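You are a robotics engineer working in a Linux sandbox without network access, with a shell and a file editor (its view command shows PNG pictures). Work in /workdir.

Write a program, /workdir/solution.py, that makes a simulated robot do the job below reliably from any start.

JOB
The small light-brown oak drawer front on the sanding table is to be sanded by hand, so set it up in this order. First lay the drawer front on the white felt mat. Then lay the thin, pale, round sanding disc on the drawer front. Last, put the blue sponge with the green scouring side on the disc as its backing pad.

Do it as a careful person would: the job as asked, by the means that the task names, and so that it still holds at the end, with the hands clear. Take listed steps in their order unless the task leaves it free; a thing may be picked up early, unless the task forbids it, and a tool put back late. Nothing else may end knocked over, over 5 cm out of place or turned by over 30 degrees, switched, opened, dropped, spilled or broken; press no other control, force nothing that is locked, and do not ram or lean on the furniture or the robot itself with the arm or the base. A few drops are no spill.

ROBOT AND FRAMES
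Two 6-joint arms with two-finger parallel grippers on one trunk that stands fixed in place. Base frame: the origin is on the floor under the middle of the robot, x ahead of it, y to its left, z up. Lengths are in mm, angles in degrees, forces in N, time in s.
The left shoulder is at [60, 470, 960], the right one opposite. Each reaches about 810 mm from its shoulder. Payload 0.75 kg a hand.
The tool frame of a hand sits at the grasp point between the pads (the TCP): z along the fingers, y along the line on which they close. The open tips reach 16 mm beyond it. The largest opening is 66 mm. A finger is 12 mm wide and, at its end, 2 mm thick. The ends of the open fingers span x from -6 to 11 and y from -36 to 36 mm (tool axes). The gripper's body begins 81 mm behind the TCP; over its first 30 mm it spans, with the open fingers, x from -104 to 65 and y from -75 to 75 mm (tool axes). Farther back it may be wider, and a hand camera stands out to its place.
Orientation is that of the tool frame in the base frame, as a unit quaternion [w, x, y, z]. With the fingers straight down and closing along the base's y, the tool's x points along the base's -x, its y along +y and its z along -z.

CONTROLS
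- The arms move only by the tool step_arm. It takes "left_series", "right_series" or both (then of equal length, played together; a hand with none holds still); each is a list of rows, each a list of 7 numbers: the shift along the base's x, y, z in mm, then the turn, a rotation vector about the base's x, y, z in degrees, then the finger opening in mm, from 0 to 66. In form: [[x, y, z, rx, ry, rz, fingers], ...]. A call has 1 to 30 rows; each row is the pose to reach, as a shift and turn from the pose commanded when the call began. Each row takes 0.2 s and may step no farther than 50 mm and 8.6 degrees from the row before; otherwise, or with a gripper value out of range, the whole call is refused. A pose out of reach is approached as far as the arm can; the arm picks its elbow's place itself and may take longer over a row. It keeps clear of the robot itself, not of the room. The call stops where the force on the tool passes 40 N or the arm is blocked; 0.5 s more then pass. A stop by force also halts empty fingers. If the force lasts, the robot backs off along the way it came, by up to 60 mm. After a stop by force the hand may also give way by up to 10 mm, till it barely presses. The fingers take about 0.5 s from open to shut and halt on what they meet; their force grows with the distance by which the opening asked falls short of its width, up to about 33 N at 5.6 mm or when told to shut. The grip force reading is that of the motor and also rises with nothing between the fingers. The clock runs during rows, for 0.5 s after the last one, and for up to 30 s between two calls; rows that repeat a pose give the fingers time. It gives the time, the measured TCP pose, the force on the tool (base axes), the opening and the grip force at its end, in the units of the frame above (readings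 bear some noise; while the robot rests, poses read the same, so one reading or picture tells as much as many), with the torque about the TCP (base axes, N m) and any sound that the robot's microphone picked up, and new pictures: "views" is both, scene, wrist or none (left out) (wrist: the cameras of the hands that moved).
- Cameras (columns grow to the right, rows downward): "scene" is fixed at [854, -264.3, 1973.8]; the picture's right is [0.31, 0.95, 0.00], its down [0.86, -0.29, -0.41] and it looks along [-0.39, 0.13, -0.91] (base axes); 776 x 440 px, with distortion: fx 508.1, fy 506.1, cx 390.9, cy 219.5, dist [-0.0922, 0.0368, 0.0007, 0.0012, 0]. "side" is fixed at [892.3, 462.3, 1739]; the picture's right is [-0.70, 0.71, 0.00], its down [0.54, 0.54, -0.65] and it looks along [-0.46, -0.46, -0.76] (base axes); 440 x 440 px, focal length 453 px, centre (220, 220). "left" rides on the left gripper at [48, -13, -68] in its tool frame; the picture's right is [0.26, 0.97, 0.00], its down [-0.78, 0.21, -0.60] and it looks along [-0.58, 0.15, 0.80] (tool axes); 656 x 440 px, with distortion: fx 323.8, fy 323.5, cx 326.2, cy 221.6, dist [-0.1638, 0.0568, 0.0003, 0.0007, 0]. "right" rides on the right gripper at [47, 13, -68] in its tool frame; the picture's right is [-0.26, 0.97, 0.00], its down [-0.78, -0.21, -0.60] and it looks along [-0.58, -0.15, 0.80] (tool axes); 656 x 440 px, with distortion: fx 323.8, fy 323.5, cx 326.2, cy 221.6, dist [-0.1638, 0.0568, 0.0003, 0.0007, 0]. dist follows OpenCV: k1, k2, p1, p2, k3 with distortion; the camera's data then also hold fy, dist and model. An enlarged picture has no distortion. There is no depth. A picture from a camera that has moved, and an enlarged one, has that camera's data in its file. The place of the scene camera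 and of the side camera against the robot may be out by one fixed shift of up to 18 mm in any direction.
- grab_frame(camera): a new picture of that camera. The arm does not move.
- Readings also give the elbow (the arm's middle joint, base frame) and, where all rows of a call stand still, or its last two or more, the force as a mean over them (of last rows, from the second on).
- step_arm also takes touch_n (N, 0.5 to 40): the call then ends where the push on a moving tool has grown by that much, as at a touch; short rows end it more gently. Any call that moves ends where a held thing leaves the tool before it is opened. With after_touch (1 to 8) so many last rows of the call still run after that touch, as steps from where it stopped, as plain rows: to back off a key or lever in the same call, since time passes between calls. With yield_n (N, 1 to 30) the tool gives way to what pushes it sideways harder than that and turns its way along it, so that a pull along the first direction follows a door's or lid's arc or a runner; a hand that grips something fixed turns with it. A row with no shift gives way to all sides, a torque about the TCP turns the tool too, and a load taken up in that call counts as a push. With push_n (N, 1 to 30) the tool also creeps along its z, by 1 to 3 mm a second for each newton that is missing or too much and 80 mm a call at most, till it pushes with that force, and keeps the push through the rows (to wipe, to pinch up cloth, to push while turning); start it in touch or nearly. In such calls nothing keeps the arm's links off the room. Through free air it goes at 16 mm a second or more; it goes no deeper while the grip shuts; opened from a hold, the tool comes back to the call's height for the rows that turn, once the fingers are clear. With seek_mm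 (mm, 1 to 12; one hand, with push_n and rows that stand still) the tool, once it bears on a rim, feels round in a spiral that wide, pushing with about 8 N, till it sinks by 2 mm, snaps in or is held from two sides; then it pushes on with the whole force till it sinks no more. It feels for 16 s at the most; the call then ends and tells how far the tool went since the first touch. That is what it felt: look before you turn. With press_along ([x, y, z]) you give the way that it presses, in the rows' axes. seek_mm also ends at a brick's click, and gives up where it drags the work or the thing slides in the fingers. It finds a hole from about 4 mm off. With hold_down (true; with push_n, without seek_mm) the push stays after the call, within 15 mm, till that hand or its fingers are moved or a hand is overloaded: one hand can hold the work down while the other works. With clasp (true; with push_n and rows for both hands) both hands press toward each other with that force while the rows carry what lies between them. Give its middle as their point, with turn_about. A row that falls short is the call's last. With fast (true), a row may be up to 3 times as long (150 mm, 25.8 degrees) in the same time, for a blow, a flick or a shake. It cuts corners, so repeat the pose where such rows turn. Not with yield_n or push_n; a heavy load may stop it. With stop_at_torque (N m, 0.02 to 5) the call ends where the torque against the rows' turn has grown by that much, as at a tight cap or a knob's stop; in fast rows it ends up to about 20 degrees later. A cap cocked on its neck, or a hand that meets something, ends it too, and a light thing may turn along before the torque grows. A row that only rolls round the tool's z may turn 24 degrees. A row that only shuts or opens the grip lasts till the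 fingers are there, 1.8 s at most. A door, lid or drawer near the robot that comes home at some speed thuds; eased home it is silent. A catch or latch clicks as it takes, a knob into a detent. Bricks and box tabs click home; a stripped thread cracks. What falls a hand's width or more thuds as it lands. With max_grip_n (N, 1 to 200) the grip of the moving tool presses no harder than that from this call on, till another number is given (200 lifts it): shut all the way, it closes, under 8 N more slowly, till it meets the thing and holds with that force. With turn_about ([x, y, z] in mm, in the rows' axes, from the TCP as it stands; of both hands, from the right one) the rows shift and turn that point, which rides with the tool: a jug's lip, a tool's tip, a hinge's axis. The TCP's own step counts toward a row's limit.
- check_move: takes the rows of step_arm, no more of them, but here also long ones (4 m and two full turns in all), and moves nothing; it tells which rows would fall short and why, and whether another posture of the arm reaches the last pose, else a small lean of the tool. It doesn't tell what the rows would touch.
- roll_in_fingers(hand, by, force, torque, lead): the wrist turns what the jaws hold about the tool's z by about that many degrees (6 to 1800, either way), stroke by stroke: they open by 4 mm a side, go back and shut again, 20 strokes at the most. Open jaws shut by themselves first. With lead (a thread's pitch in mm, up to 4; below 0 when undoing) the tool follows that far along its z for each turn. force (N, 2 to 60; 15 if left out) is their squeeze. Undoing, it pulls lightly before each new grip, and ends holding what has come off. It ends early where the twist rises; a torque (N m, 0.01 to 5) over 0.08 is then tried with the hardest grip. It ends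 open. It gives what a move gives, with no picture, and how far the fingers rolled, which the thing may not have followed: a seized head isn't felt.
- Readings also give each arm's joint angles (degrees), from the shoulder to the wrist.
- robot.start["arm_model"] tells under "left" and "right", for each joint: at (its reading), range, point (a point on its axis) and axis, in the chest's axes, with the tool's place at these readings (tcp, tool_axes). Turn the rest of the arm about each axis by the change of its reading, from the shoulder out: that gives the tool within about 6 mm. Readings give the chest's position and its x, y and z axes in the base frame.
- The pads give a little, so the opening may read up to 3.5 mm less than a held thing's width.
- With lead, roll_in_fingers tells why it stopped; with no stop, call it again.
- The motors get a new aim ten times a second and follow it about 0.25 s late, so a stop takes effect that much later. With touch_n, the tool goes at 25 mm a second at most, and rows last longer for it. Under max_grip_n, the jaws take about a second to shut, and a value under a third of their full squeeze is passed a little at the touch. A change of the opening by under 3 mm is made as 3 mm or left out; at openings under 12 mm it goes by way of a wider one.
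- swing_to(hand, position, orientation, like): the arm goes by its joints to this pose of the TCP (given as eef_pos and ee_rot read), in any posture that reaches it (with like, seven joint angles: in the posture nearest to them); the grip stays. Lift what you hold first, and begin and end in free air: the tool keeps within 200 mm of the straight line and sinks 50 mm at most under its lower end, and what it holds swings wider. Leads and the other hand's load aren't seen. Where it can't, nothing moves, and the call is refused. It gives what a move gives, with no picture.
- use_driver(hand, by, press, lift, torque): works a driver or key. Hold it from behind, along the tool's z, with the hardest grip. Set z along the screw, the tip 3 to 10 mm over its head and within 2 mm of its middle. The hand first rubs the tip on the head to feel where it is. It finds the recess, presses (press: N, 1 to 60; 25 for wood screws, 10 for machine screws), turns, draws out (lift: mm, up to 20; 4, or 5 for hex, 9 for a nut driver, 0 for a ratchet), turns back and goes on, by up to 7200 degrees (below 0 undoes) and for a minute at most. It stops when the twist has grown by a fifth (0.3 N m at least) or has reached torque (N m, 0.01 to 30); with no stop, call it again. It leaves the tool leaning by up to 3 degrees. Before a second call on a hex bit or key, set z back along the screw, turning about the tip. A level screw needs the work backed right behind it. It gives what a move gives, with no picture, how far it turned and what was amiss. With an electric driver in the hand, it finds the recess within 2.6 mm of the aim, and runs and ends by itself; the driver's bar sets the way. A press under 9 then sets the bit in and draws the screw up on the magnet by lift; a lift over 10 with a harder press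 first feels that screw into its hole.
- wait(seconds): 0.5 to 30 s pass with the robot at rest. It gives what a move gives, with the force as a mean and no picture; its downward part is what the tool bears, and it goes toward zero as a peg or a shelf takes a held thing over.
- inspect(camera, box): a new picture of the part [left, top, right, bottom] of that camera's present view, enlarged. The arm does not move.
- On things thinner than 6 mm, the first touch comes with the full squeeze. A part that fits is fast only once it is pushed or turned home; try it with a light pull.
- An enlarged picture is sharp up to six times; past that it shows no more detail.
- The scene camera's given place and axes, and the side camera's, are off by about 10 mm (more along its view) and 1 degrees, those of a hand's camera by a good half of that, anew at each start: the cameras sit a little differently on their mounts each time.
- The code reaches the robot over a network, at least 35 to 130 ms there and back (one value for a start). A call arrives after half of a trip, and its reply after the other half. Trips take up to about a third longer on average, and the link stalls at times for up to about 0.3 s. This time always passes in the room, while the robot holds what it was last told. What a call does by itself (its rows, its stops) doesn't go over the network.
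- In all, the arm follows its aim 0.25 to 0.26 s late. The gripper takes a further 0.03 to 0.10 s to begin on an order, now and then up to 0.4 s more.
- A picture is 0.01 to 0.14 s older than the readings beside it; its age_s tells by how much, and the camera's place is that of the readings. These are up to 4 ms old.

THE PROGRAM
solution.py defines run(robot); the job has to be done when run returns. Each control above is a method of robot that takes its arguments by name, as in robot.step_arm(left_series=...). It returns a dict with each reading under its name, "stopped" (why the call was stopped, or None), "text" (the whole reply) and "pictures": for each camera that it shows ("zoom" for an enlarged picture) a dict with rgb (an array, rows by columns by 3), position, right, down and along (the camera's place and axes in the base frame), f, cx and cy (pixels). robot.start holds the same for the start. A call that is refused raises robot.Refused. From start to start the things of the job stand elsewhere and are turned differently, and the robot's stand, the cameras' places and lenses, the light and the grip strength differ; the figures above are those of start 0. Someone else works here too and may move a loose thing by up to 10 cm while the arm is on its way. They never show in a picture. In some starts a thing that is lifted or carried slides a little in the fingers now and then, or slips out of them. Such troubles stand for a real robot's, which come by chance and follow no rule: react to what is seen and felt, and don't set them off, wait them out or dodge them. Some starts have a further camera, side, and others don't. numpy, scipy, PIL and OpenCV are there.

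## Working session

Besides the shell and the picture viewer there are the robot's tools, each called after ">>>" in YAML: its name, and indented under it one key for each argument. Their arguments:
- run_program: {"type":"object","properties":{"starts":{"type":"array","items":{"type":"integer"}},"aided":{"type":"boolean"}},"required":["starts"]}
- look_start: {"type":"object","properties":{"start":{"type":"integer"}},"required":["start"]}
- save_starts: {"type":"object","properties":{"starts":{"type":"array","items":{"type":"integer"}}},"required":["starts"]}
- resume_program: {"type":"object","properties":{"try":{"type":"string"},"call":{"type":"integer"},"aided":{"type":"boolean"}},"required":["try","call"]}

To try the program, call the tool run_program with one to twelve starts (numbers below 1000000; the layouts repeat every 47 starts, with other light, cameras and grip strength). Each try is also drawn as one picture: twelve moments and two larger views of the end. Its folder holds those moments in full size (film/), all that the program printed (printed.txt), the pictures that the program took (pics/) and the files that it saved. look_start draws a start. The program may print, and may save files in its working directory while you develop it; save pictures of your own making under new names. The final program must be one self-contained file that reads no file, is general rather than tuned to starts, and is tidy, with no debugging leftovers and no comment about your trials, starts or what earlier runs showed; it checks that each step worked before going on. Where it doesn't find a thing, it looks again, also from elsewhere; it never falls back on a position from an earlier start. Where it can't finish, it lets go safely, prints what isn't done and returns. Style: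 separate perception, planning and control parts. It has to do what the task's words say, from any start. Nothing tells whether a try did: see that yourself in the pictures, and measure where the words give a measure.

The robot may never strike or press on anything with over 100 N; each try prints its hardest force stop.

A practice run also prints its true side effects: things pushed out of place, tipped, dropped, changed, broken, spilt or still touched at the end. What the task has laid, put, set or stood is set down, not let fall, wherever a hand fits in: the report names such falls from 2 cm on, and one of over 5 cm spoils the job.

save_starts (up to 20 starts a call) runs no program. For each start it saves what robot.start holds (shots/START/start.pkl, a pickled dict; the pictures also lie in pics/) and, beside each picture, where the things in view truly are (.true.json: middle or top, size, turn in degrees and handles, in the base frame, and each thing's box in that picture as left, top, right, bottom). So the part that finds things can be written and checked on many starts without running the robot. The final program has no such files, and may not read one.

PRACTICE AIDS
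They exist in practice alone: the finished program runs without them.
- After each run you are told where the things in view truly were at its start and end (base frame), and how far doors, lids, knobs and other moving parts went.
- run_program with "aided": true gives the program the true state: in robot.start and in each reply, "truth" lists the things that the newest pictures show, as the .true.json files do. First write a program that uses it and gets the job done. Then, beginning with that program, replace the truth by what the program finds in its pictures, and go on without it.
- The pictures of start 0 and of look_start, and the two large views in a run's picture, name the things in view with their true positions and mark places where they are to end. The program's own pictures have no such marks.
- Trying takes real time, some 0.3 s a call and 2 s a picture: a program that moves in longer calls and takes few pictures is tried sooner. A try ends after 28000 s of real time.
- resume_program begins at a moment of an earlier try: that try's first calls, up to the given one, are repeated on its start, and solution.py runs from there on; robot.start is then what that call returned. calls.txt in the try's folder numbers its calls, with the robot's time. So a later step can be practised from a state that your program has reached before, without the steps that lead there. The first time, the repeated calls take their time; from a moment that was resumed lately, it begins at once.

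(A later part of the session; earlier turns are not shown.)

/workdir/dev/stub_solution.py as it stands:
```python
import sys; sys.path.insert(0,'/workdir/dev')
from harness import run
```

>>> run_program:
  starts: [34,35,36,37,38,39,40,41,42,43,44,45]

```text
start 34: the program ran to its end; ended at 182 s after 166 calls; force stops 0; side effects: none; picture: runs/035_start34/film.png
truly, at the start (base frame, mm): oak drawer front middle [546.0, -314.0, 930.0], turned -45.0 degrees; clean filter mat middle [510.0, -65.0, 924.0], turned -90.0 degrees; new P240 sanding disc middle [597.0, 121.0, 921.0], turned -113.0 degrees; sponge middle [495.0, 348.0, 936.0]
truly, at the end (base frame, mm): oak drawer front middle [507.0, -62.0, 936.0], turned 0.0 degrees; clean filter mat middle [509.0, -65.0, 923.0], turned -90.0 degrees; new P240 sanding disc middle [502.0, -60.0, 947.0], turned 172.0 degrees; sponge middle [503.0, -64.0, 965.0]
truly, parts that move: fan filter louvre turns from 0 (shut) to 80 (open) degrees: -0 at the start, -0 to -0 on the way, -0 at the end
Setback: the fingers missed the drawer front's rim
Done.

start 35: the program ran to its end; ended at 170 s after 167 calls; force stops 0; side effects: none; picture: runs/035_start35/film.png
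truly, at the start (base frame, mm): oak drawer front middle [556.0, -370.0, 930.0], turned 36.0 degrees; clean filter mat middle [510.0, -115.0, 924.0], turned -90.0 degrees; new P240 sanding disc middle [507.0, 140.0, 921.0], turned -83.0 degrees; sponge middle [572.0, 310.0, 936.0]
truly, at the end (base frame, mm): oak drawer front middle [510.0, -117.0, 936.0], turned -1.0 degrees; clean filter mat middle [509.0, -114.0, 923.0], turned -90.0 degrees; new P240 sanding disc middle [510.0, -116.0, 948.0], turned -150.0 degrees; sponge middle [512.0, -115.0, 965.0]
truly, parts that move: fan filter louvre turns from 0 (shut) to 80 (open) degrees: -0 at the start, -0 to -0 on the way, -0 at the end; sander switch slides from 0 (shut) to 10 (open) mm: 0 at the start, 0 to 0 on the way, 0 at the end
Setback: the fingers missed the drawer front's rim
Done.

start 36: the program ran to its end; ended at 165 s after 160 calls; force stops 0; side effects: none; picture: runs/035_start36/film.png
truly, at the start (base frame, mm): oak drawer front middle [561.0, -359.0, 930.0], turned -31.0 degrees; clean filter mat middle [510.0, -115.0, 924.0], turned -90.0 degrees; new P240 sanding disc middle [539.0, 55.0, 921.0], turned -86.0 degrees; sponge middle [512.0, 326.0, 936.0]
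truly, at the end (base frame, mm): oak drawer front middle [510.0, -117.0, 936.0], turned -1.0 degrees; clean filter mat middle [509.0, -114.0, 923.0], turned -90.0 degrees; new P240 sanding disc middle [508.0, -114.0, 947.0], turned -155.0 degrees; sponge middle [510.0, -113.0, 965.0]
truly, parts that move: fan filter louvre turns from 0 (shut) to 80 (open) degrees: -0 at the start, -0 to -0 on the way, -0 at the end; sander switch slides from 0 (shut) to 10 (open) mm: 0 at the start, 0 to 0 on the way, 0 at the end
Done.

start 37: the program ran to its end; ended at 309 s after 280 calls; force stops 2, the hardest at 45 N; side effects: none; picture: runs/035_start37/film.png
truly, at the start (base frame, mm): oak drawer front middle [535.0, -334.0, 930.0], turned 169.0 degrees; clean filter mat middle [460.0, -115.0, 924.0], turned -90.0 degrees; new P240 sanding disc middle [479.0, 173.0, 921.0], turned 54.0 degrees; sponge middle [561.0, 397.0, 936.0]; emergency stop middle [638.0, -941.0, 870.0], slid to 0.0 (shut 0.0, open 6.0)
truly, at the end (base frame, mm): oak drawer front middle [459.0, -116.0, 936.0], turned 180.0 degrees; clean filter mat middle [460.0, -114.0, 923.0], turned -90.0 degrees; new P240 sanding disc middle [457.0, -117.0, 947.0], turned -42.0 degrees; sponge middle [454.0, -117.0, 965.0]
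truly, parts that move: emergency stop slides from 0 (shut) to 6 (open) mm: 0 at the start, 0 to 0 on the way, 0 at the end; fan filter louvre turns from 0 (shut) to 80 (open) degrees: -0 at the start, -0 to -0 on the way, -0 at the end; sander switch slides from 0 (shut) to 10 (open) mm: 0 at the start, 0 to 0 on the way, 0 at the end
Setback: the front isn't where it was
Setback: the left hand stopped in row 11 (left hand): the force on the tool passed its limit at 44 N (the readings are from after the stop)
Setback: the left hand stopped in row 11 (left hand): the force on the tool passed its limit at 45 N (the readings are from after the stop)
Done.

start 38: the program ran to its end; ended at 460 s after 433 calls; force stops 0; side effects: none; picture: runs/035_start38/film.png
truly, at the start (base frame, mm): oak drawer front middle [616.0, -287.0, 930.0], turned -165.0 degrees; clean filter mat middle [560.0, -65.0, 924.0], turned -90.0 degrees; new P240 sanding disc middle [646.0, 172.0, 921.0], turned -166.0 degrees; sponge middle [586.0, 380.0, 936.0]
truly, at the end (base frame, mm): oak drawer front middle [560.0, -66.0, 936.0], turned 179.0 degrees; clean filter mat middle [559.0, -64.0, 923.0], turned -90.0 degrees; new P240 sanding disc middle [557.0, -62.0, 947.0], turned 127.0 degrees; sponge middle [553.0, -55.0, 965.0]
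truly, parts that move: fan filter louvre turns from 0 (shut) to 80 (open) degrees: -0 at the start, -0 to -0 on the way, -0 at the end; sander switch slides from 0 (shut) to 10 (open) mm: 0 at the start, 0 to 0 on the way, 0 at the end
Setback: the front isn't where it was
Done.

start 39: the program ran to its end; ended at 164 s after 172 calls; force stops 0; side effects: none; picture: runs/035_start39/film.png
truly, at the start (base frame, mm): oak drawer front middle [556.0, -326.0, 930.0], turned -152.0 degrees; clean filter mat middle [510.0, -65.0, 924.0], turned -90.0 degrees; new P240 sanding disc middle [538.0, 95.0, 921.0], turned -90.0 degrees; sponge middle [580.0, 236.0, 936.0]
truly, at the end (base frame, mm): oak drawer front middle [511.0, -67.0, 937.0], turned 179.0 degrees; clean filter mat middle [510.0, -65.0, 923.0], turned -90.0 degrees; new P240 sanding disc middle [510.0, -68.0, 948.0], turned -165.0 degrees; sponge middle [508.0, -62.0, 965.0]
truly, parts that move: fan filter louvre turns from 0 (shut) to 80 (open) degrees: -0 at the start, -0 to -0 on the way, -0 at the end; sander switch slides from 0 (shut) to 10 (open) mm: 0 at the start, 0 to 0 on the way, 0 at the end
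Setback: the front isn't where it was
Done.

start 40: the program ran to its end; ended at 235 s after 217 calls; force stops 0; side effects: none; picture: runs/035_start40/film.png
truly, at the start (base frame, mm): oak drawer front middle [607.0, -303.0, 930.0], turned 160.0 degrees; clean filter mat middle [560.0, -65.0, 924.0], turned -90.0 degrees; new P240 sanding disc middle [655.0, 183.0, 921.0], turned 148.0 degrees; sponge middle [667.0, 336.0, 936.0]
truly, at the end (base frame, mm): oak drawer front middle [558.0, -64.0, 936.0], turned 179.0 degrees; clean filter mat middle [559.0, -64.0, 923.0], turned -90.0 degrees; new P240 sanding disc middle [554.0, -59.0, 948.0], turned 86.0 degrees; sponge middle [551.0, -54.0, 965.0]
truly, parts that move: fan filter louvre turns from 0 (shut) to 80 (open) degrees: -0 at the start, -0 to -0 on the way, -0 at the end; sander switch slides from 0 (shut) to 10 (open) mm: 0 at the start, 0 to 0 on the way, 0 at the end
Done.

start 41: the program ran to its end; ended at 174 s after 181 calls; force stops 0; side effects: none; picture: runs/035_start41/film.png
truly, at the start (base frame, mm): oak drawer front middle [570.0, -263.0, 930.0], turned 91.0 degrees; clean filter mat middle [510.0, -15.0, 924.0], turned -90.0 degrees; new P240 sanding disc middle [578.0, 158.0, 921.0], turned 88.0 degrees; sponge middle [482.0, 319.0, 936.0]; emergency stop middle [688.0, -841.0, 870.0], slid to 0.0 (shut 0.0, open 6.0); zone selector middle [670.0, -876.0, 859.0], turned to 0.0 degrees (shut 0.0, open 90.0); vacuum selector middle [628.0, -937.0, 855.0], turned to 0.0 degrees (shut 0.0, open 60.0); yellow reset button middle [650.0, -909.0, 853.0], slid to -0.0 (shut 0.0, open 4.0)
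truly, at the end (base frame, mm): oak drawer front middle [510.0, -16.0, 936.0], turned 179.0 degrees; clean filter mat middle [510.0, -14.0, 923.0], turned -90.0 degrees; new P240 sanding disc middle [508.0, -16.0, 948.0], turned 29.0 degrees; sponge middle [505.0, -13.0, 965.0]
truly, parts that move: emergency stop slides from 0 (shut) to 6 (open) mm: 0 at the start, 0 to 0 on the way, 0 at the end; zone selector turns from 0 (shut) to 90 (open) degrees: 0 at the start, 0 to 0 on the way, 0 at the end; vacuum selector turns from 0 (shut) to 60 (open) degrees: 0 at the start, 0 to 0 on the way, 0 at the end; yellow reset button slides from 0 (shut) to 4 (open) mm: -0 at the start, -0 to -0 on the way, -0 at the end; fan filter louvre turns from 0 (shut) to 80 (open) degrees: -0 at the start, -0 to -0 on the way, -0 at the end; sander switch slides from 0 (shut) to 10 (open) mm: 0 at the start, 0 to 0 on the way, 0 at the end
Done.

start 42: the program ran to its end; ended at 158 s after 157 calls; force stops 0; side effects: none; picture: runs/035_start42/film.png
truly, at the start (base frame, mm): oak drawer front middle [617.0, -310.0, 930.0], turned 167.0 degrees; clean filter mat middle [560.0, -65.0, 924.0], turned -90.0 degrees; new P240 sanding disc middle [570.0, 86.0, 921.0], turned -90.0 degrees; sponge middle [557.0, 326.0, 936.0]
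truly, at the end (base frame, mm): oak drawer front middle [558.0, -66.0, 936.0], turned 179.0 degrees; clean filter mat middle [559.0, -64.0, 923.0], turned -90.0 degrees; new P240 sanding disc middle [559.0, -68.0, 948.0], turned -153.0 degrees; sponge middle [564.0, -67.0, 965.0]
truly, parts that move: fan filter louvre turns from 0 (shut) to 80 (open) degrees: -0 at the start, -0 to -0 on the way, -0 at the end; sander switch slides from 0 (shut) to 10 (open) mm: 0 at the start, 0 to 0 on the way, 0 at the end
Done.

start 43: the program ran to its end; ended at 189 s after 188 calls; force stops 0; side effects: none; picture: runs/035_start43/film.png
truly, at the start (base frame, mm): oak drawer front middle [506.0, -312.0, 930.0], turned 170.0 degrees; clean filter mat middle [460.0, -65.0, 924.0], turned -90.0 degrees; new P240 sanding disc middle [491.0, 143.0, 921.0], turned -85.0 degrees; sponge middle [465.0, 311.0, 936.0]; emergency stop middle [638.0, -891.0, 870.0], slid to 0.0 (shut 0.0, open 6.0); zone selector middle [620.0, -926.0, 859.0], turned to 0.0 degrees (shut 0.0, open 90.0); yellow reset button middle [600.0, -959.0, 853.0], slid to -0.0 (shut 0.0, open 4.0); vacuum selector middle [578.0, -987.0, 855.0], turned to 0.0 degrees (shut 0.0, open 60.0); red stop button middle [560.0, -1018.0, 849.0], slid to -0.0 (shut 0.0, open 4.0)
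truly, at the end (base frame, mm): oak drawer front middle [460.0, -62.0, 936.0], turned -180.0 degrees; clean filter mat middle [460.0, -65.0, 923.0], turned -90.0 degrees; new P240 sanding disc middle [458.0, -62.0, 947.0], turned -154.0 degrees; sponge middle [455.0, -58.0, 965.0]
truly, parts that move: emergency stop slides from 0 (shut) to 6 (open) mm: 0 at the start, 0 to 0 on the way, 0 at the end; zone selector turns from 0 (shut) to 90 (open) degrees: 0 at the start, 0 to 0 on the way, 0 at the end; yellow reset button slides from 0 (shut) to 4 (open) mm: -0 at the start, -0 to -0 on the way, -0 at the end; vacuum selector turns from 0 (shut) to 60 (open) degrees: 0 at the start, 0 to 0 on the way, 0 at the end; red stop button slides from 0 (shut) to 4 (open) mm: -0 at the start, -0 to -0 on the way, -0 at the end
Setback: the front isn't where it was
Done.

start 44: the program ran to its end; ended at 136 s after 137 calls; force stops 0; side effects: none; picture: runs/035_start44/film.png
truly, at the start (base frame, mm): oak drawer front middle [540.0, -297.0, 930.0], turned 0.0 degrees; clean filter mat middle [510.0, -65.0, 924.0], turned -90.0 degrees; new P240 sanding disc middle [560.0, 152.0, 921.0], turned -125.0 degrees; sponge middle [625.0, 371.0, 936.0]; emergency stop middle [688.0, -891.0, 870.0], slid to 0.0 (shut 0.0, open 6.0)
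truly, at the end (base frame, mm): oak drawer front middle [509.0, -64.0, 936.0], turned 0.0 degrees; clean filter mat middle [510.0, -64.0, 923.0], turned -90.0 degrees; new P240 sanding disc middle [508.0, -57.0, 945.0], turned 169.0 degrees; sponge middle [504.0, -58.0, 962.0]
truly, parts that move: emergency stop slides from 0 (shut) to 6 (open) mm: 0 at the start, 0 to 0 on the way, 0 at the end; fan filter louvre turns from 0 (shut) to 80 (open) degrees: -0 at the start, -0 to -0 on the way, -0 at the end; sander switch slides from 0 (shut) to 10 (open) mm: 0 at the start, 0 to 0 on the way, 0 at the end
Done.

start 45: the program ran to its end; ended at 153 s after 152 calls; force stops 0; side effects: none; picture: runs/035_start45/film.png
truly, at the start (base frame, mm): oak drawer front middle [595.0, -289.0, 930.0], turned -24.0 degrees; clean filter mat middle [510.0, -65.0, 924.0], turned -90.0 degrees; new P240 sanding disc middle [520.0, 142.0, 921.0], turned 137.0 degrees; sponge middle [533.0, 370.0, 936.0]; emergency stop middle [688.0, -891.0, 870.0], slid to 0.0 (shut 0.0, open 6.0)
truly, at the end (base frame, mm): oak drawer front middle [512.0, -65.0, 937.0], turned -1.0 degrees; clean filter mat middle [509.0, -65.0, 923.0], turned -90.0 degrees; new P240 sanding disc middle [511.0, -66.0, 948.0], turned 66.0 degrees; sponge middle [515.0, -62.0, 965.0]
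truly, parts that move: emergency stop slides from 0 (shut) to 6 (open) mm: 0 at the start, 0 to 0 on the way, 0 at the end; fan filter louvre turns from 0 (shut) to 80 (open) degrees: -0 at the start, -0 to -0 on the way, -0 at the end; sander switch slides from 0 (shut) to 10 (open) mm: 0 at the start, 0 to 0 on the way, 0 at the end
Done.
```

View /workdir/runs/035_start37/film.png

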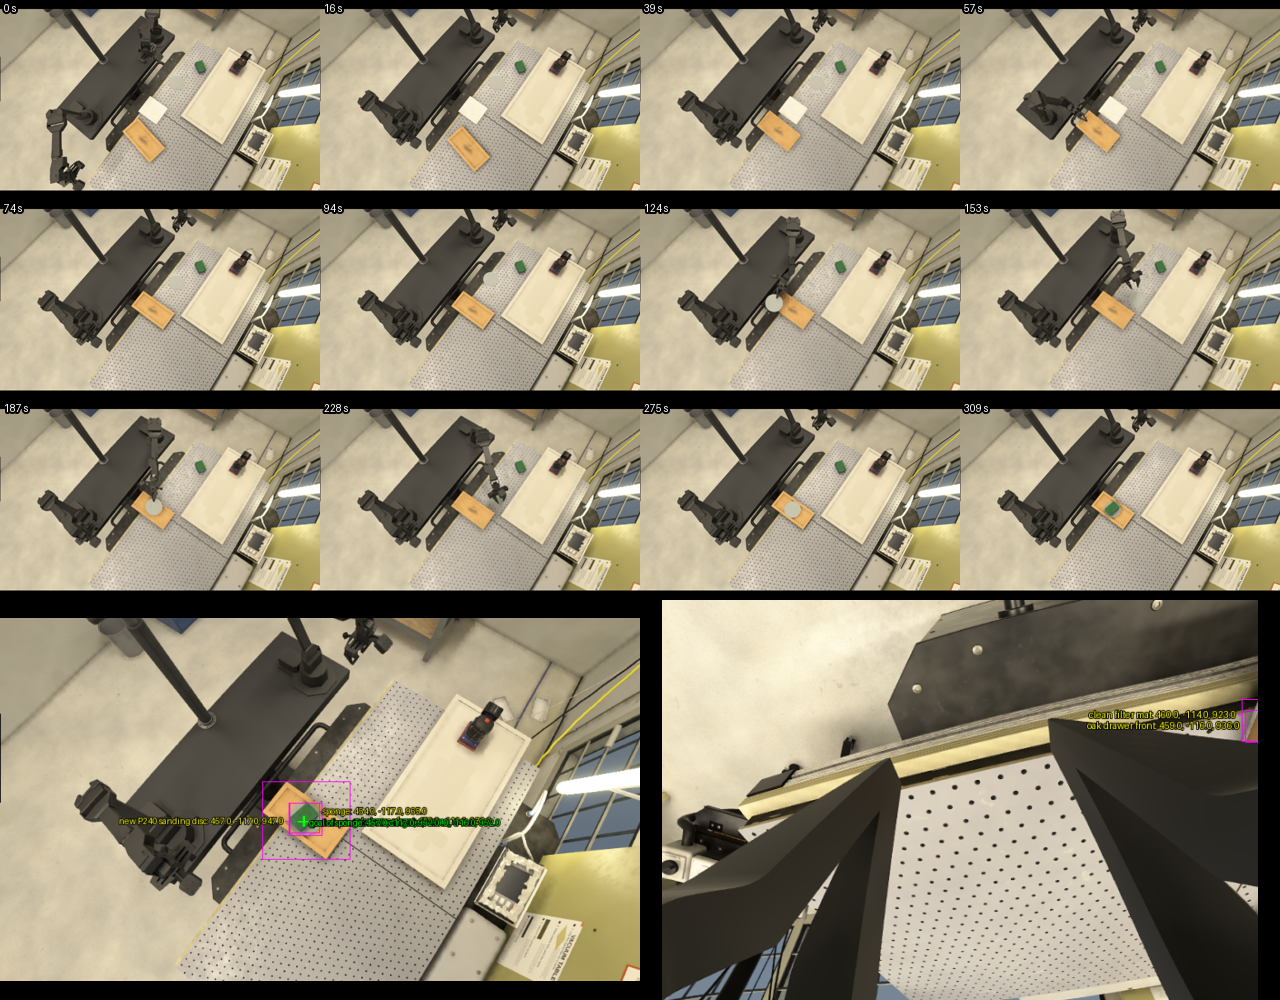

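View /workdir/runs/035_start38/film.png

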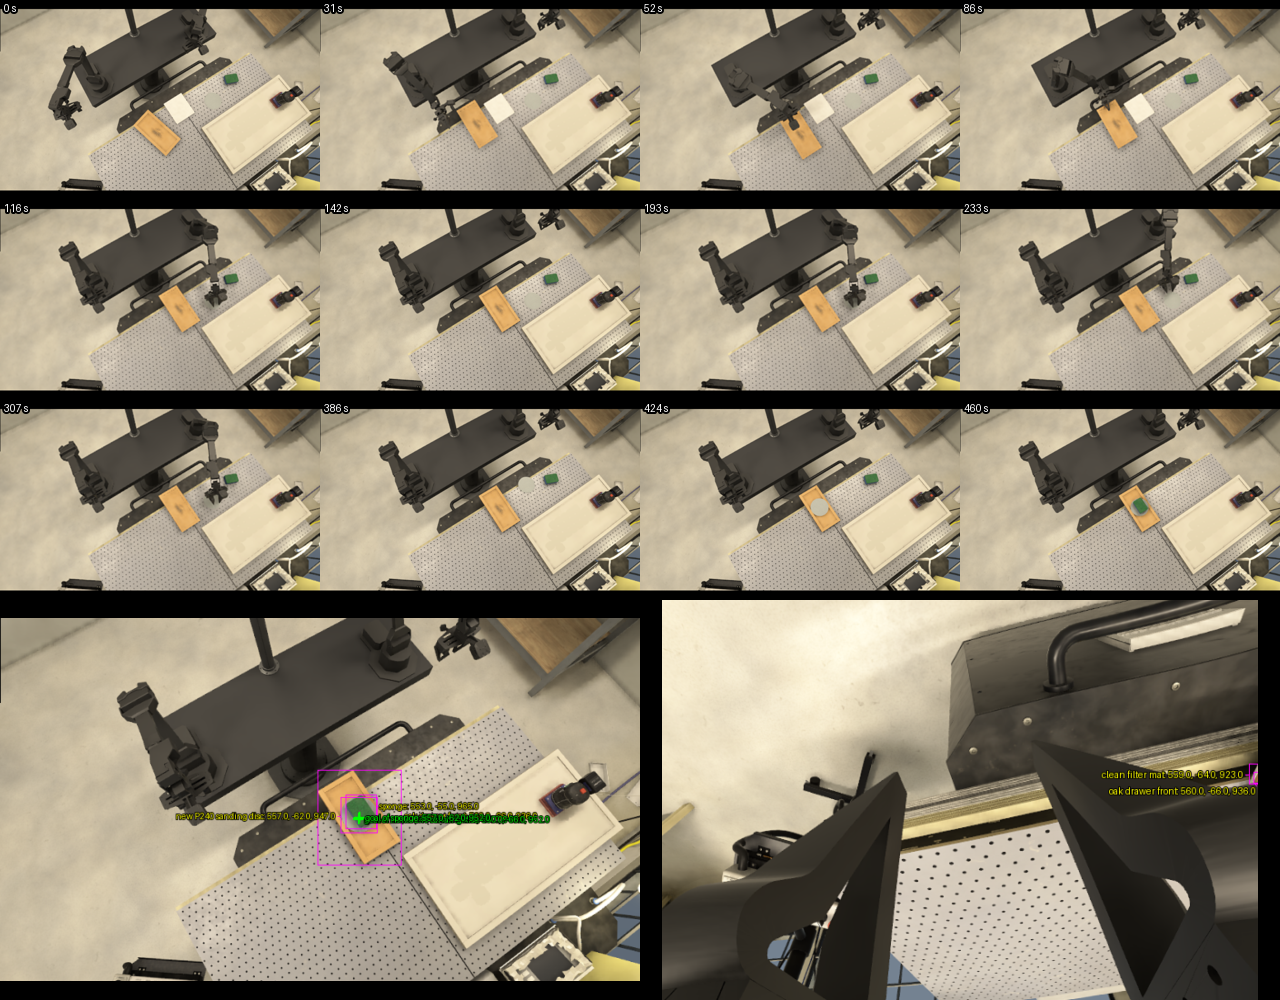

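```bash
cd /workdir; cp dev/stub_solution.py solution.py
```

```text
(no output)
```

>>> run_program:
  starts: [37,38,40]
  aided: true

```text
start 37: the program ran to its end; ended at 198 s after 196 calls; force stops 1, the hardest at 41 N; side effects: none; picture: runs/036_start37/film.png
truly, at the start (base frame, mm): oak drawer front middle [535.0, -334.0, 930.0], turned 169.0 degrees; clean filter mat middle [460.0, -115.0, 924.0], turned -90.0 degrees; new P240 sanding disc middle [479.0, 173.0, 921.0], turned 54.0 degrees; sponge middle [561.0, 397.0, 936.0]; emergency stop middle [638.0, -941.0, 870.0], slid to 0.0 (shut 0.0, open 6.0)
truly, at the end (base frame, mm): oak drawer front middle [460.0, -117.0, 936.0], turned 179.0 degrees; clean filter mat middle [460.0, -115.0, 923.0], turned -90.0 degrees; new P240 sanding disc middle [498.0, -96.0, 946.0], turned -6.0 degrees; sponge middle [497.0, -95.0, 963.0]
truly, parts that move: emergency stop slides from 0 (shut) to 6 (open) mm: 0 at the start, 0 to 0 on the way, 0 at the end; fan filter louvre turns from 0 (shut) to 80 (open) degrees: -0 at the start, -0 to -0 on the way, -0 at the end; sander switch slides from 0 (shut) to 10 (open) mm: 0 at the start, 0 to 0 on the way, 0 at the end
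Setback: the front isn't where it was
Setback: the left hand stopped in row 7 (left hand): the force on the tool passed its limit at 41 N (the readings are f
Done.

start 38: the program ran to its end; ended at 273 s after 255 calls; force stops 0; side effects: none; picture: runs/036_start38/film.png
truly, at the start (base frame, mm): oak drawer front middle [616.0, -287.0, 930.0], turned -165.0 degrees; clean filter mat middle [560.0, -65.0, 924.0], turned -90.0 degrees; new P240 sanding disc middle [646.0, 172.0, 921.0], turned -166.0 degrees; sponge middle [586.0, 380.0, 936.0]
truly, at the end (base frame, mm): oak drawer front middle [556.0, -68.0, 937.0], turned 169.0 degrees; clean filter mat middle [556.0, -68.0, 923.0], turned -96.0 degrees; new P240 sanding disc middle [555.0, -66.0, 949.0], turned 140.0 degrees; sponge middle [554.0, -65.0, 966.0]
truly, parts that move: fan filter louvre turns from 0 (shut) to 80 (open) degrees: -0 at the start, -0 to -0 on the way, -0 at the end; sander switch slides from 0 (shut) to 10 (open) mm: 0 at the start, 0 to 0 on the way, 0 at the end
Setback: the left hand stopped in row 15 (left hand): the arm was blocked (hand on something outside)
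Done.

start 40: the program ran to its end; ended at 203 s after 189 calls; force stops 0; side effects: none; picture: runs/036_start40/film.png
truly, at the start (base frame, mm): oak drawer front middle [607.0, -303.0, 930.0], turned 160.0 degrees; clean filter mat middle [560.0, -65.0, 924.0], turned -90.0 degrees; new P240 sanding disc middle [655.0, 183.0, 921.0], turned 148.0 degrees; sponge middle [667.0, 336.0, 936.0]
truly, at the end (base frame, mm): oak drawer front middle [558.0, -68.0, 936.0], turned 178.0 degrees; clean filter mat middle [559.0, -64.0, 923.0], turned -90.0 degrees; new P240 sanding disc middle [555.0, -70.0, 947.0], turned 76.0 degrees; sponge middle [555.0, -66.0, 965.0]
truly, parts that move: fan filter louvre turns from 0 (shut) to 80 (open) degrees: -0 at the start, -0 to -0 on the way, -0 at the end; sander switch slides from 0 (shut) to 10 (open) mm: 0 at the start, 0 to 0 on the way, 0 at the end
Done.
```

```bash
cd /workdir; python dev/summ.py 036; awk '/STEP carry_disc/{p=1} /STEP put_sponge/{p=0} p' runs/036_start37/dbg.txt | cut -c1-170 | head -48
```

```text
036_start37 drag_front drag_front carry_front rake_disc carry_disc push_disc put_sponge | f-m [ 0. -2.] d-f [38. 21.] s-d [-1.  1.] z [16. 26. 43.]
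      #131 STOP stopped in row 7 (left hand): the force on the too
      #17 Setback: the front isn't where it was
      #133 Setback: the left hand stopped in row 7 (left hand): the force on the tool passed its limit at 
036_start38 drag_front carry_front rake_disc carry_disc rake_disc rake_disc carry_disc put_sponge | f-m [0. 0.] d-f [-1.  2.] s-d [-1.  1.] z [17. 29. 46.]
      #127 STOP stopped in row 15 (left hand): the arm was blocked
      #127 carry_disc mat moved [-4. -4.  0.]
      #129 Setback: the left hand stopped in row 15 (left hand): the arm was blocked (hand on something ou
036_start40 drag_front carry_front rake_disc rake_disc carry_disc put_sponge | f-m [-1. -4.] d-f [-3. -2.] s-d [0. 4.] z [16. 27. 45.]
STEP carry_disc #110 t97.5
  fingers (30,) #111 t100.3 l tip [-122.1  564.8  191.3] op 30.0 gf 0.0 F [6 0 4] q [  0 -24 101   0 103   0]
  travel #112 t104.5 l tip [-16.2 307.4 139.4] op 30.0 gf 0.1 F [ 3 -1  6] q [  67    0  132   74  -73 -134] 
  look #113 True jump [-1.1  0.1  0.5] [-0.1  0.4  0.3] res [-0.1  0.  -0. ] q0 [-0.4  0.  -0.1  0.6 -1.3  0.3]
  reach 1 err [-0.8  0.9  3.5] #114 t106.0 l tip [-17.8 307.5  88.5] op 30.0 gf 0.0 F [ 1 -5  5] q [  67    9  134   71  -77 -124]
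  look #115 True jump [-0.   0.3 -0. ] [0. 0. 0.] res [-0.1  0.3 -0.1] q0 [-0.4  0.2 -0.3  0.7 -1.3  0.3]
  follow   err [ 0.9  0.7 -2.5] #116 t107.4 l tip [-56.1 267.2  82.5] op 30.0 gf 0.1 F [ 0 13  2] q [  76   13  129   80  -81 -128]
  reach 1 err [-0.6 -1.2  0.8] #117 t109.0 l tip [-57.5 265.4   1.8] op 30.0 gf 0.0 F [-2 11  8] q [  76   28  129   77  -85 -113]
  confirm #118 disc [ 23.6 266.6   0. ] yaw -90.0 exp [ 23.5 266.6   0. ] 1.00 30.0 true [ 23.5 266. ] z[0. 2.] yaw 50.0 tilt 0
  reach 1 err [ 0.8 -0.3 -0.8] #119 t110.5 l tip [-16.2 266.3   0.2] op 30.0 gf 0.1 F [-6 10  6] q [  69   29  126   71  -81 -113]
  fingers (0,) #120 t111.9 l tip [-14.8 265.4   1.1] op 1.1 gf 25.9 F [-3  9  8] q [  69   29  126   71  -81 -113]
  reach 1 err [0.1 0.6 1.3] #121 t113.2 l tip [ -4.8 267.2  40.8] op 1.1 gf 26.2 F [  2 -11 -10] q [  68   22  126   71  -79 -120]
  follow   err [-10.4  13.4 -14.7] #122 t117.2 l tip [39.1 22.1 66.7] op 1.1 gf 25.7 F [-9 16  1] q [ 54  28  89 -24 -10 -69]
  reach 6 err [ 59.3  11.4 129.5] #128 t135.5 l tip [108.8  20.1 210.8] op 1.1 gf 25.9 F [-14  14   0] q [ 49  33  75 -12 -29 -85]
  confirm #129 disc [131.3 -10.6 213.7] yaw -153.4 exp [131.9 -12.4 217.4] 0.93 25.0 true [130.5 -11. ] z[199. 236.] yaw -5.0 tilt 13
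  confirm #130 front [ 61.9 -25.2   5.5] yaw -0.8 exp [ 62.  -25.7   5.5] 0.89 34.0 true [ 61.5 -25. ] z[ 5. 26.] yaw 179.0 tilt 0
  reach 1 err [39.8 39.8 -9.9] #131 t137.7 l tip [82.7 40.  71.4] op 1.1 gf 26.6 F [-7  9 -1] q [ 50  34  91  -7 -33 -87]
  let_go (30, 66) #132 t138.9 l tip [83.1 38.3 74.7] op 30.0 gf 0.1 F [-5  4 -6] q [ 50  34  91  -8 -32 -86]
  follow   err [ 2.9 -1.6 13.2] #133 t140.5 l tip [62.  70.7 84.6] op 30.0 gf 0.0 F [ 11 -15  -6] q [ 49  27 101  -8 -37 -87]
PRINT #133 Setback: the left hand stopped in row 7 (left hand): the force on the tool passed its limit at 41 N (the readings are from after the stop)
  follow   err [ 1.2 -4.2  4.9] #134 t141.5 l tip [ 67.5  76.6 134.9] op 30.0 gf 0.1 F [-2  2 -8] q [ 50  22  98 -12 -28 -83]
  travel #135 t144.8 l tip [-114.7  576.1  190.5] op 30.0 gf 0.1 F [10 -1  9] q [  0 -24 101   0 102   0] 
  confirm #141 front [ 62.  -25.2   5.5] yaw -0.8 exp [ 62.  -25.    5.5] 0.90 35.0 true [ 61.5 -25. ] z[ 5. 26.] yaw 179.0 tilt 0
SURVEY #135-143 t144.8
    mat [ 61.4 -22.3   0. ] yaw -0.0 true [ 61.5 -22. ] z[-1.  7.] yaw -90.0 tilt 90
    front [ 62.  -25.2   5.5] yaw -0.8 true [ 61.5 -25. ] z[ 5. 26.] yaw 179.0 tilt 0
    disc [99.5 20.3 26.5] yaw -90.0 true [98.5 20. ] z[21. 32.] yaw -5.0 tilt 4
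    sponge [162.9 490.9   0. ] yaw -35.2 true [162.5 490. ] z[32.] yaw None tilt None
  travel #144 t148.0 l tip [-63.2 180.5 136. ] op 30.0 gf 0.1 F [-13  19 -10] q [ 57  25  53  -4 100  56] 
  fingers (66,) #145 t150.2 l tip [-62.9 179.8 135.2] op 65.9 gf 0.0 F [ 6 -9  7] q [57 25 53 -4 99 56]
  look #146 True jump [ -5.9 -17.    2.4] [ 1.5 -0.8 -0.4] res [-0. -0. -0.] q0 [ 0.3 -0.2 -0.6  0.2 -0.8  0.6]
STEP push_disc #146 t150.2
  travel #147 t152.2 l tip [ 91.6 111.7 140.2] op 65.9 gf 0.1 F [-3  3  3] q [ 51  29  53 -15  60  24] 
  look #148 True jump [ 0.8  0.9 -0.8] [-0.1  0.4 -0.1] res [0.2 0.2 0.1] q0 [-0.   0.1 -0.5  0.5 -0.8  0.4]
  reach 1 err [-0.3  0.9  1. ] #149 t153.8 l tip [100.5 108.8  76. ] op 65.9 gf 0.3 F [ 4 -4  7] q [ 50  32  62 -16  50  26]
  look #150 True jump [ 0.3  0.3 -0. ] [-0.   0.1 -0.1] res [ 0.2  0.2 -0. ] q0 [-0.1  0.  -0.6  0.6 -0.7  0.4]
  confirm #151 disc [99.4 20.3 26.5] yaw -90.0 exp [99.5 20.3 26.5] 1.00 30.0 true [98.5 20. ] z[21. 32.] yaw -5.0 tilt 4
  fingers (0,) #152 t155.8 l tip [101.7 109.5  71.9] op 0.0 gf 20.5 F [ 3 -4  6] q [ 50  32  62 -16  49  27]
  follow   err [ 0.1 -0.2  0.6] #153 t156.7 l tip [100.9 107.7  38.6] op 0.0 gf 20.8 F [ 4 -4  5] q [ 50  33  68 -19  43  30]
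  reach 1 err [ 0.2 -1.2 -0.4] #154 t157.7 l tip [100.9 106.7  12.8] op 0.0 gf 20.8 F [ 4 -3  7] q [ 50  34  69 -20  40  31]
  follow C err [-0.1 -0.6  2.9] #155 t158.9 l tip [100.7 107.2   4.1] op 0.0 gf 20.7 F [ 6 -9 13] q [ 50  34  71 -21  38  32]
  follow C err [2.1 3.4 3.4] #156 t160.5 l tip [102.2  63.6   4.7] op 0.0 gf 20.5 F [-14  22  -1] q [ 53  43  56 -21  45  32]
  follow   err [ -0.1   1.  -10.6] #157 t161.6 l tip [100.1  65.2  17.6] op 0.0 gf 20.7 F [-1  3 -8] q [ 53  42  54 -19  49  31]
  follow   err [-0.6  0.8  3.2] #158 t163.2 l tip [ 74.5  99.  133.2] op 0.0 gf 20.5 F [ 3 -3 -5] q [ 53  30  53 -16  61  26]
  travel #159 t165.0 l tip [-121.   563.9  190.5] op 0.0 gf 20.4 F [11 -1  9] q [  0 -24 101   0 102   0] 
  confirm #165 front [ 62.  -25.2   5.5] yaw -0.8 exp [ 61.9 -24.9   5.5] 0.94 39.0 true [ 61.5 -25. ] z[ 5. 26.] yaw 179.0 tilt 0
SURVEY #159-167 t165.0
    mat [ 61.4 -22.3   0. ] yaw -0.0 true [ 61.5 -22. ] z[-1.  7.] yaw -90.0 tilt 90
```

```bash
cd /workdir; awk '/STEP rake_disc/{p=1} /STEP put_sponge/{p=0} p' runs/036_start38/dbg.txt | grep -vE "look #|^    (mat|sponge)|fingers|travel" | cut -c1-150 | head -75
```

```text
STEP rake_disc #70 t67.8
  reach 1 err [1.  1.8 1.4] #74 t73.1 l tip [100.3 229.   61.4] op 39.9 gf 0.0 F [ 3 -2  7] q [ 32  24  79 -24  36  34]
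  confirm #76 disc [148.  215.9   0. ] yaw -90.0 exp [148.  215.9   0. ] 0.98 29.0 true [147.5 215. ] z[0. 2.] yaw -166.0 tilt 0
  follow   err [-2.8 -1.5 -1.7] #77 t75.0 l tip [177.1 210.5  36.3] op 39.9 gf 0.1 F [-23  12  -4] q [ 30  42  53 -17  42  25]
  reach 3 err [ 0.5  0.5 -1.7] #80 t77.6 l tip [191.6 206.4  11.8] op 39.9 gf 0.1 F [-8  5 -6] q [ 29  47  48 -17  42  24]
  follow C err [ 3.2 -1.9  9.6] #81 t79.0 l tip [194.2 204.    6.1] op 39.9 gf 0.0 F [ 22 -11  12] q [ 29  47  50 -18  38  25]
  follow C err [ 1.  -1.4  8.1] #82 t82.0 l tip [ 82.6 230.    4.6] op 39.9 gf 0.0 F [ 17 -10  -1] q [ 33  25  91 -36  25  48]
  follow   err [-3.4  2.8 -1.2] #83 t83.2 l tip [ 82.  233.2  27.3] op 39.9 gf 0.1 F [-1  0 -9] q [ 33  23  88 -29  29  41]
  follow   err [-1.9  0.1  6. ] #84 t85.1 l tip [178.1 212.2  44. ] op 39.9 gf 0.1 F [-22  11  -3] q [ 29  42  52 -17  43  25]
  reach 1 err [-0.1  0.4 -0.6] #85 t86.1 l tip [191.  206.3  12.9] op 39.9 gf 0.0 F [-23  13  -1] q [ 29  47  50 -18  41  25]
  follow C err [0.8 0.5 9.6] #86 t87.5 l tip [191.8 206.4   6.2] op 39.9 gf 0.1 F [-4  2 11] q [ 29  47  50 -19  40  26]
  follow C err [2.1 2.5 9.9] #87 t90.5 l tip [ 83.7 233.9   6.4] op 39.9 gf 0.1 F [16 -9  4] q [ 33  25  90 -35  25  47]
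  follow   err [ 4.5 -2.8  6.5] #88 t91.7 l tip [ 89.9 227.6  35. ] op 39.9 gf 0.1 F [ 0  1 -9] q [ 33  24  85 -29  30  40]
  follow   err [ 0.3  1.7 -8.4] #89 t93.3 l tip [180.2 213.7  29.6] op 39.9 gf 0.0 F [-23  12  -3] q [ 29  43  53 -17  42  24]
  reach 1 err [ 0.5 -2.1  0.5] #90 t94.3 l tip [191.6 203.8  14. ] op 39.9 gf 0.0 F [-22  14  -2] q [ 29  48  48 -17  42  25]
  follow C err [ 0.8 -2.1  7.9] #91 t95.7 l tip [191.8 203.7   4.5] op 39.9 gf 0.0 F [ 5 -5  9] q [ 29  47  51 -19  38  26]
  follow C err [ 3.  -0.4  8.7] #92 t98.7 l tip [ 84.6 230.9   5.2] op 39.9 gf 0.2 F [ 16 -10   1] q [ 33  25  90 -34  24  46]
  follow   err [-1.8  2.  -3.4] #93 t99.9 l tip [ 83.6 232.4  25.1] op 39.9 gf 0.1 F [ 0  2 -8] q [ 33  24  87 -29  30  40]
  follow   err [-0.7 -0.   0.4] #94 t101.4 l tip [ 82.9 232.4 130.4] op 39.9 gf 0.0 F [-2  0 -9] q [ 33  19  74 -19  46  28]
  confirm #101 front [ 60.6 -26.1   5.5] yaw -1.0 exp [ 59.3 -25.2   5.5] 0.82 28.0 true [ 61.5 -26. ] z[ 5. 26.] yaw 179.0 tilt 0
SURVEY #95-103 t103.2
    front [ 60.6 -26.1   5.5] yaw -1.0 true [ 61.5 -26. ] z[ 5. 26.] yaw 179.0 tilt 0
    disc [ 22.2 245.8   0. ] yaw -90.0 true [ 21.5 245. ] z[0. 2.] yaw -168.0 tilt 0
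STEP carry_disc #103 t103.2
  reach 1 err [0.  0.4 2.9] #107 t111.7 l tip [-18.3 286.2  87.9] op 30.1 gf 0.1 F [ 2 -1  6] q [  48   12  129   55  -65 -121]
  follow   err [-0.   1.1  0.6] #109 t113.2 l tip [-58.4 247.   85.6] op 30.1 gf 0.1 F [-4 11  5] q [  58   14  127   64  -71 -125]
  reach 1 err [-0.  -2.1  1.5] #110 t114.8 l tip [-58.4 243.8   2.5] op 30.1 gf 0.1 F [-5  8  6] q [  58   28  127   60  -77 -112]
  confirm #111 disc [ 22.2 245.9   0. ] yaw -90.0 exp [ 22.2 245.8   0. ] 1.00 30.0 true [ 21.5 245. ] z[0. 2.] yaw -168.0 tilt 0
  reach 2 err [ 0.9  0.  -0.6] #113 t117.1 l tip [-17.4 245.9   0.4] op 30.1 gf 0.1 F [-1  3 -8] q [  52   31  122   56  -74 -112]
  reach 1 err [-1.1  0.7  3. ] #115 t120.0 l tip [ -7.4 246.6  42.5] op 1.0 gf 33.0 F [ -2   1 -10] q [  51   24  121   56  -69 -118]
  follow   err [ -7.6  17.7 -18.4] #116 t123.6 l tip [34.7 23.3 62.9] op 1.0 gf 32.9 F [-11  14   1] q [ 45  32  84 -20  -9 -71]
  reach 6 err [-21.1  58.9  78.4] #122 t134.0 l tip [ 21.2  64.4 159.7] op 1.0 gf 33.0 F [-5  7 -6] q [ 44  18  89  -9  -3 -93]
  confirm #123 disc [ 48.9  42.2 142.8] yaw -128.0 exp [ 48.9  37.3 148.1] 0.93 23.9 true [49.5 40. ] z[118. 178.] yaw 147.0 tilt 19
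  confirm #124 front [ 61.1 -26.6   5.5] yaw -0.9 exp [ 60.6 -26.1   5.5] 0.64 22.0 true [ 62.5 -27. ] z[ 5. 26.] yaw 179.0 tilt 0
  reach 3 err [ 48.  202.5  -7.3] #127 t145.2 l tip [ 85.1 194.4  74. ] op 1.0 gf 32.3 F [-9 13  2] q [  50   40   80   80  -67 -165]
  let_go (30, 66) #128 t146.4 l tip [ 85.6 192.2  78.9] op 30.1 gf 0.1 F [-7  9 -1] q [  50   40   79   80  -67 -165]
  follow   err [ 1.4 -2.4  5.5] #129 t148.0 l tip [ 48.1 181.3  79.5] op 30.1 gf 0.0 F [ 13 -16  -6] q [  54   37   84   81  -71 -163]
PRINT #129 Setback: the left hand stopped in row 15 (left hand): the arm was blocked (hand on something outside)
  follow   err [ 0.9 -1.2  4.2] #130 t149.0 l tip [ 63.  172.4 134.2] op 30.1 gf 0.1 F [-2  2 -7] q [  54   33   81   85  -70 -170]
  confirm #137 front [ 59.9 -26.5   5.5] yaw -11.1 exp [ 60.1 -25.7   5.5] 0.80 26.0 true [ 58.5 -27. ] z[ 7. 28.] yaw 169.0 tilt 0
SURVEY #131-139 t153.1
    front [ 59.9 -26.5   5.5] yaw -11.1 true [ 58.5 -27. ] z[ 7. 28.] yaw 169.0 tilt 0
    disc [109.3 201.8   0. ] yaw -90.0 true [108.5 201. ] z[0. 2.] yaw -149.0 tilt 0
STEP rake_disc #142 t158.2
  reach 1 err [-2.4  0.3  2.7] #146 t163.7 l tip [ 59.4 217.8  62.7] op 39.9 gf 0.1 F [ 3 -3  7] q [ 34  18  89 -22  31  30]
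  confirm #148 disc [109.1 201.9   0. ] yaw -90.0 exp [109.3 201.8   0. ] 1.00 30.0 true [108.5 201. ] z[0. 2.] yaw -149.0 tilt 0
  follow   err [-2.8  1.  -6.9] #149 t165.9 l tip [165.3 186.3  31.1] op 39.9 gf 0.1 F [-22  12  -4] q [ 31  43  53 -14  41  20]
  reach 6 err [-0.2  1.5 -3.4] #155 t171.1 l tip [179.4 179.9  10.1] op 39.9 gf 0.0 F [-14   8   0] q [ 31  48  48 -13  41  19]
  follow C err [ 2.  -3.2  8.4] #156 t172.3 l tip [181.6 175.2   4.9] op 39.9 gf 0.0 F [ 6 -2  6] q [ 31  48  49 -14  39  19]
  follow C err [ 2.7 -4.8 13.2] #157 t175.1 l tip [ 82.6 206.8   9.7] op 39.9 gf 0.0 F [ 16 -12  -2] q [ 34  26  88 -29  22  37]
  follow   err [1.  2.8 7. ] #158 t176.1 l tip [ 84.8 213.1  35.5] op 39.9 gf 0.0 F [-2  0 -9] q [ 33  24  86 -24  28  33]
  follow   err [ 0.5 -2.4  1.8] #159 t177.4 l tip [ 85.3 210.7 131.8] op 39.9 gf 0.1 F [ 0  0 -9] q [ 33  20  72 -16  43  22]
  confirm #166 front [ 59.9 -26.5   5.5] yaw -11.1 exp [ 60.1 -25.7   5.5] 0.78 25.0 true [ 58.5 -27. ] z[ 7. 28.] yaw 169.0 tilt 0
SURVEY #160-168 t179.4
    front [ 59.9 -26.5   5.5] yaw -11.1 true [ 58.5 -27. ] z[ 7. 28.] yaw 169.0 tilt 0
    disc [103.3 202.6   0. ] yaw -90.0 true [102.5 202. ] z[0. 2.] yaw -149.0 tilt 0
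STEP rake_disc #168 t179.4
  reach 1 err [-2.2 -0.4  2.7] #172 t185.7 l tip [ 51.9 211.   62.7] op 39.9 gf 0.0 F [ 3 -1  6] q [ 38  19  87 -34  37  49]
  confirm #174 disc [103.3 202.6   0. ] yaw -90.0 exp [103.3 202.6   0. ] 1.00 30.0 true [102.5 202. ] z[0. 2.] yaw -149.0 tilt 0
  follow   err [-1.4 -1.1 -3.9] #175 t187.8 l tip [165.6 194.5  34.1] op 39.9 gf 0.0 F [-22  14  -4] q [ 32  43  52 -22  45  32]
  reach 1 err [ 0.6  1.4 -2.1] #176 t188.8 l tip [177.  191.   11.4] op 39.9 gf 0.1 F [-22  13  -1] q [ 32  47  49 -23  44  33]
  follow C err [ 2.2 -0.5  7.4] #177 t190.0 l tip [178.6 189.1   4. ] op 40.2 gf 0.8 F [12 -8 12] q [ 32  47  51 -24  41  34]
  follow C err [4.1 0.3 8.8] #178 t192.6 l tip [ 86.4 206.7   5.3] op 39.9 gf 0.6 F [ 16 -10   2] q [ 36  28  85 -39  30  54]
  follow   err [-1.6  0.2 -7.2] #179 t193.8 l tip [ 84.6 205.9  21.3] op 39.9 gf 0.0 F [-1  2 -8] q [ 36  27  82 -34  33  48]
  follow   err [ 0.2 -0.8 -2. ] #180 t195.2 l tip [ 84.7 205.2 128. ] op 39.9 gf 0.0 F [ 0  1 -9] q [ 36  24  67 -23  50  35]
  confirm #187 front [ 59.9 -26.5   5.5] yaw -11.1 exp [ 60.1 -25.7   5.5] 0.78 25.0 true [ 58.5 -27. ] z[ 7. 28.] yaw 169.0 tilt 0
SURVEY #181-189 t197.0
    front [ 59.9 -26.5   5.5] yaw -11.1 true [ 58.5 -27. ] z[ 7. 28.] yaw 169.0 tilt 0
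    disc [ 23.  217.8   0. ] yaw -90.0 true [ 22.5 217. ] z[0. 2.] yaw -151.0 tilt 0
STEP carry_disc #189 t197.0
  reach 1 err [ 0.2 -0.7  1.2] #193 t205.5 l tip [-17.3 257.1  86.2] op 30.1 gf 0.0 F [ 3 -2  5] q [  51   16  123   59  -66 -124]
  follow   err [2.7 2.2 3.9] #195 t206.9 l tip [-54.8 220.   88.9] op 30.1 gf 0.0 F [-5 10  4] q [  60   17  121   67  -71 -128]
  reach 2 err [ 0.5  1.4 -0.3] #197 t209.3 l tip [-57.  219.3   0.7] op 30.1 gf 0.2 F [-6  8  7] q [  60   32  121   64  -77 -114]
  confirm #198 disc [ 23.1 217.7   0. ] yaw -90.0 exp [ 23.  217.8   0. ] 1.00 30.0 true [ 22.5 217. ] z[0. 2.] yaw -151.0 tilt 0
  reach 3 err [-0.8  1.6  0.5] #201 t212.5 l tip [-18.3 219.4   1.5] op 30.1 gf 0.1 F [-4 10  6] q [  55   33  116   59  -73 -116]
```

```bash
cd /workdir; sed -n 95,135p runs/035_start38/calls.txt | cut -c1-170; ls runs/035_start38; ls runs | tail -5
```

```text
95 95.2 s step_arm
96 97.5 s step_arm
97 99.2 s step_arm
98 103.5 s swing_to
99 103.6 s grab_frame
100 103.9 s inspect
101 104.2 s inspect
102 104.3 s inspect
103 104.5 s inspect
104 104.6 s inspect
105 104.7 s inspect
106 105.0 s inspect
107 106.8 s swing_to
108 108.0 s step_arm
109 108.1 s grab_frame
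110 110.0 s step_arm
111 111.7 s swing_to
112 111.8 s grab_frame
113 113.2 s step_arm
114 113.3 s grab_frame
115 113.5 s inspect
116 115.2 s step_arm
117 116.2 s step_arm
118 117.5 s step_arm
119 120.5 s step_arm
120 121.7 s step_arm
121 123.6 s step_arm
122 124.6 s step_arm
123 126.0 s step_arm
124 129.0 s step_arm
125 130.2 s step_arm
126 131.8 s step_arm
127 132.8 s step_arm
128 134.2 s step_arm
129 137.2 s step_arm
130 138.4 s step_arm
131 139.8 s step_arm
132 141.7 s swing_to
133 141.8 s grab_frame
134 142.0 s inspect
135 142.3 s inspect
calls.txt
film
film.png
pics
printed.txt
solution.py
035_start44
035_start45
036_start37
036_start38
036_start40
```

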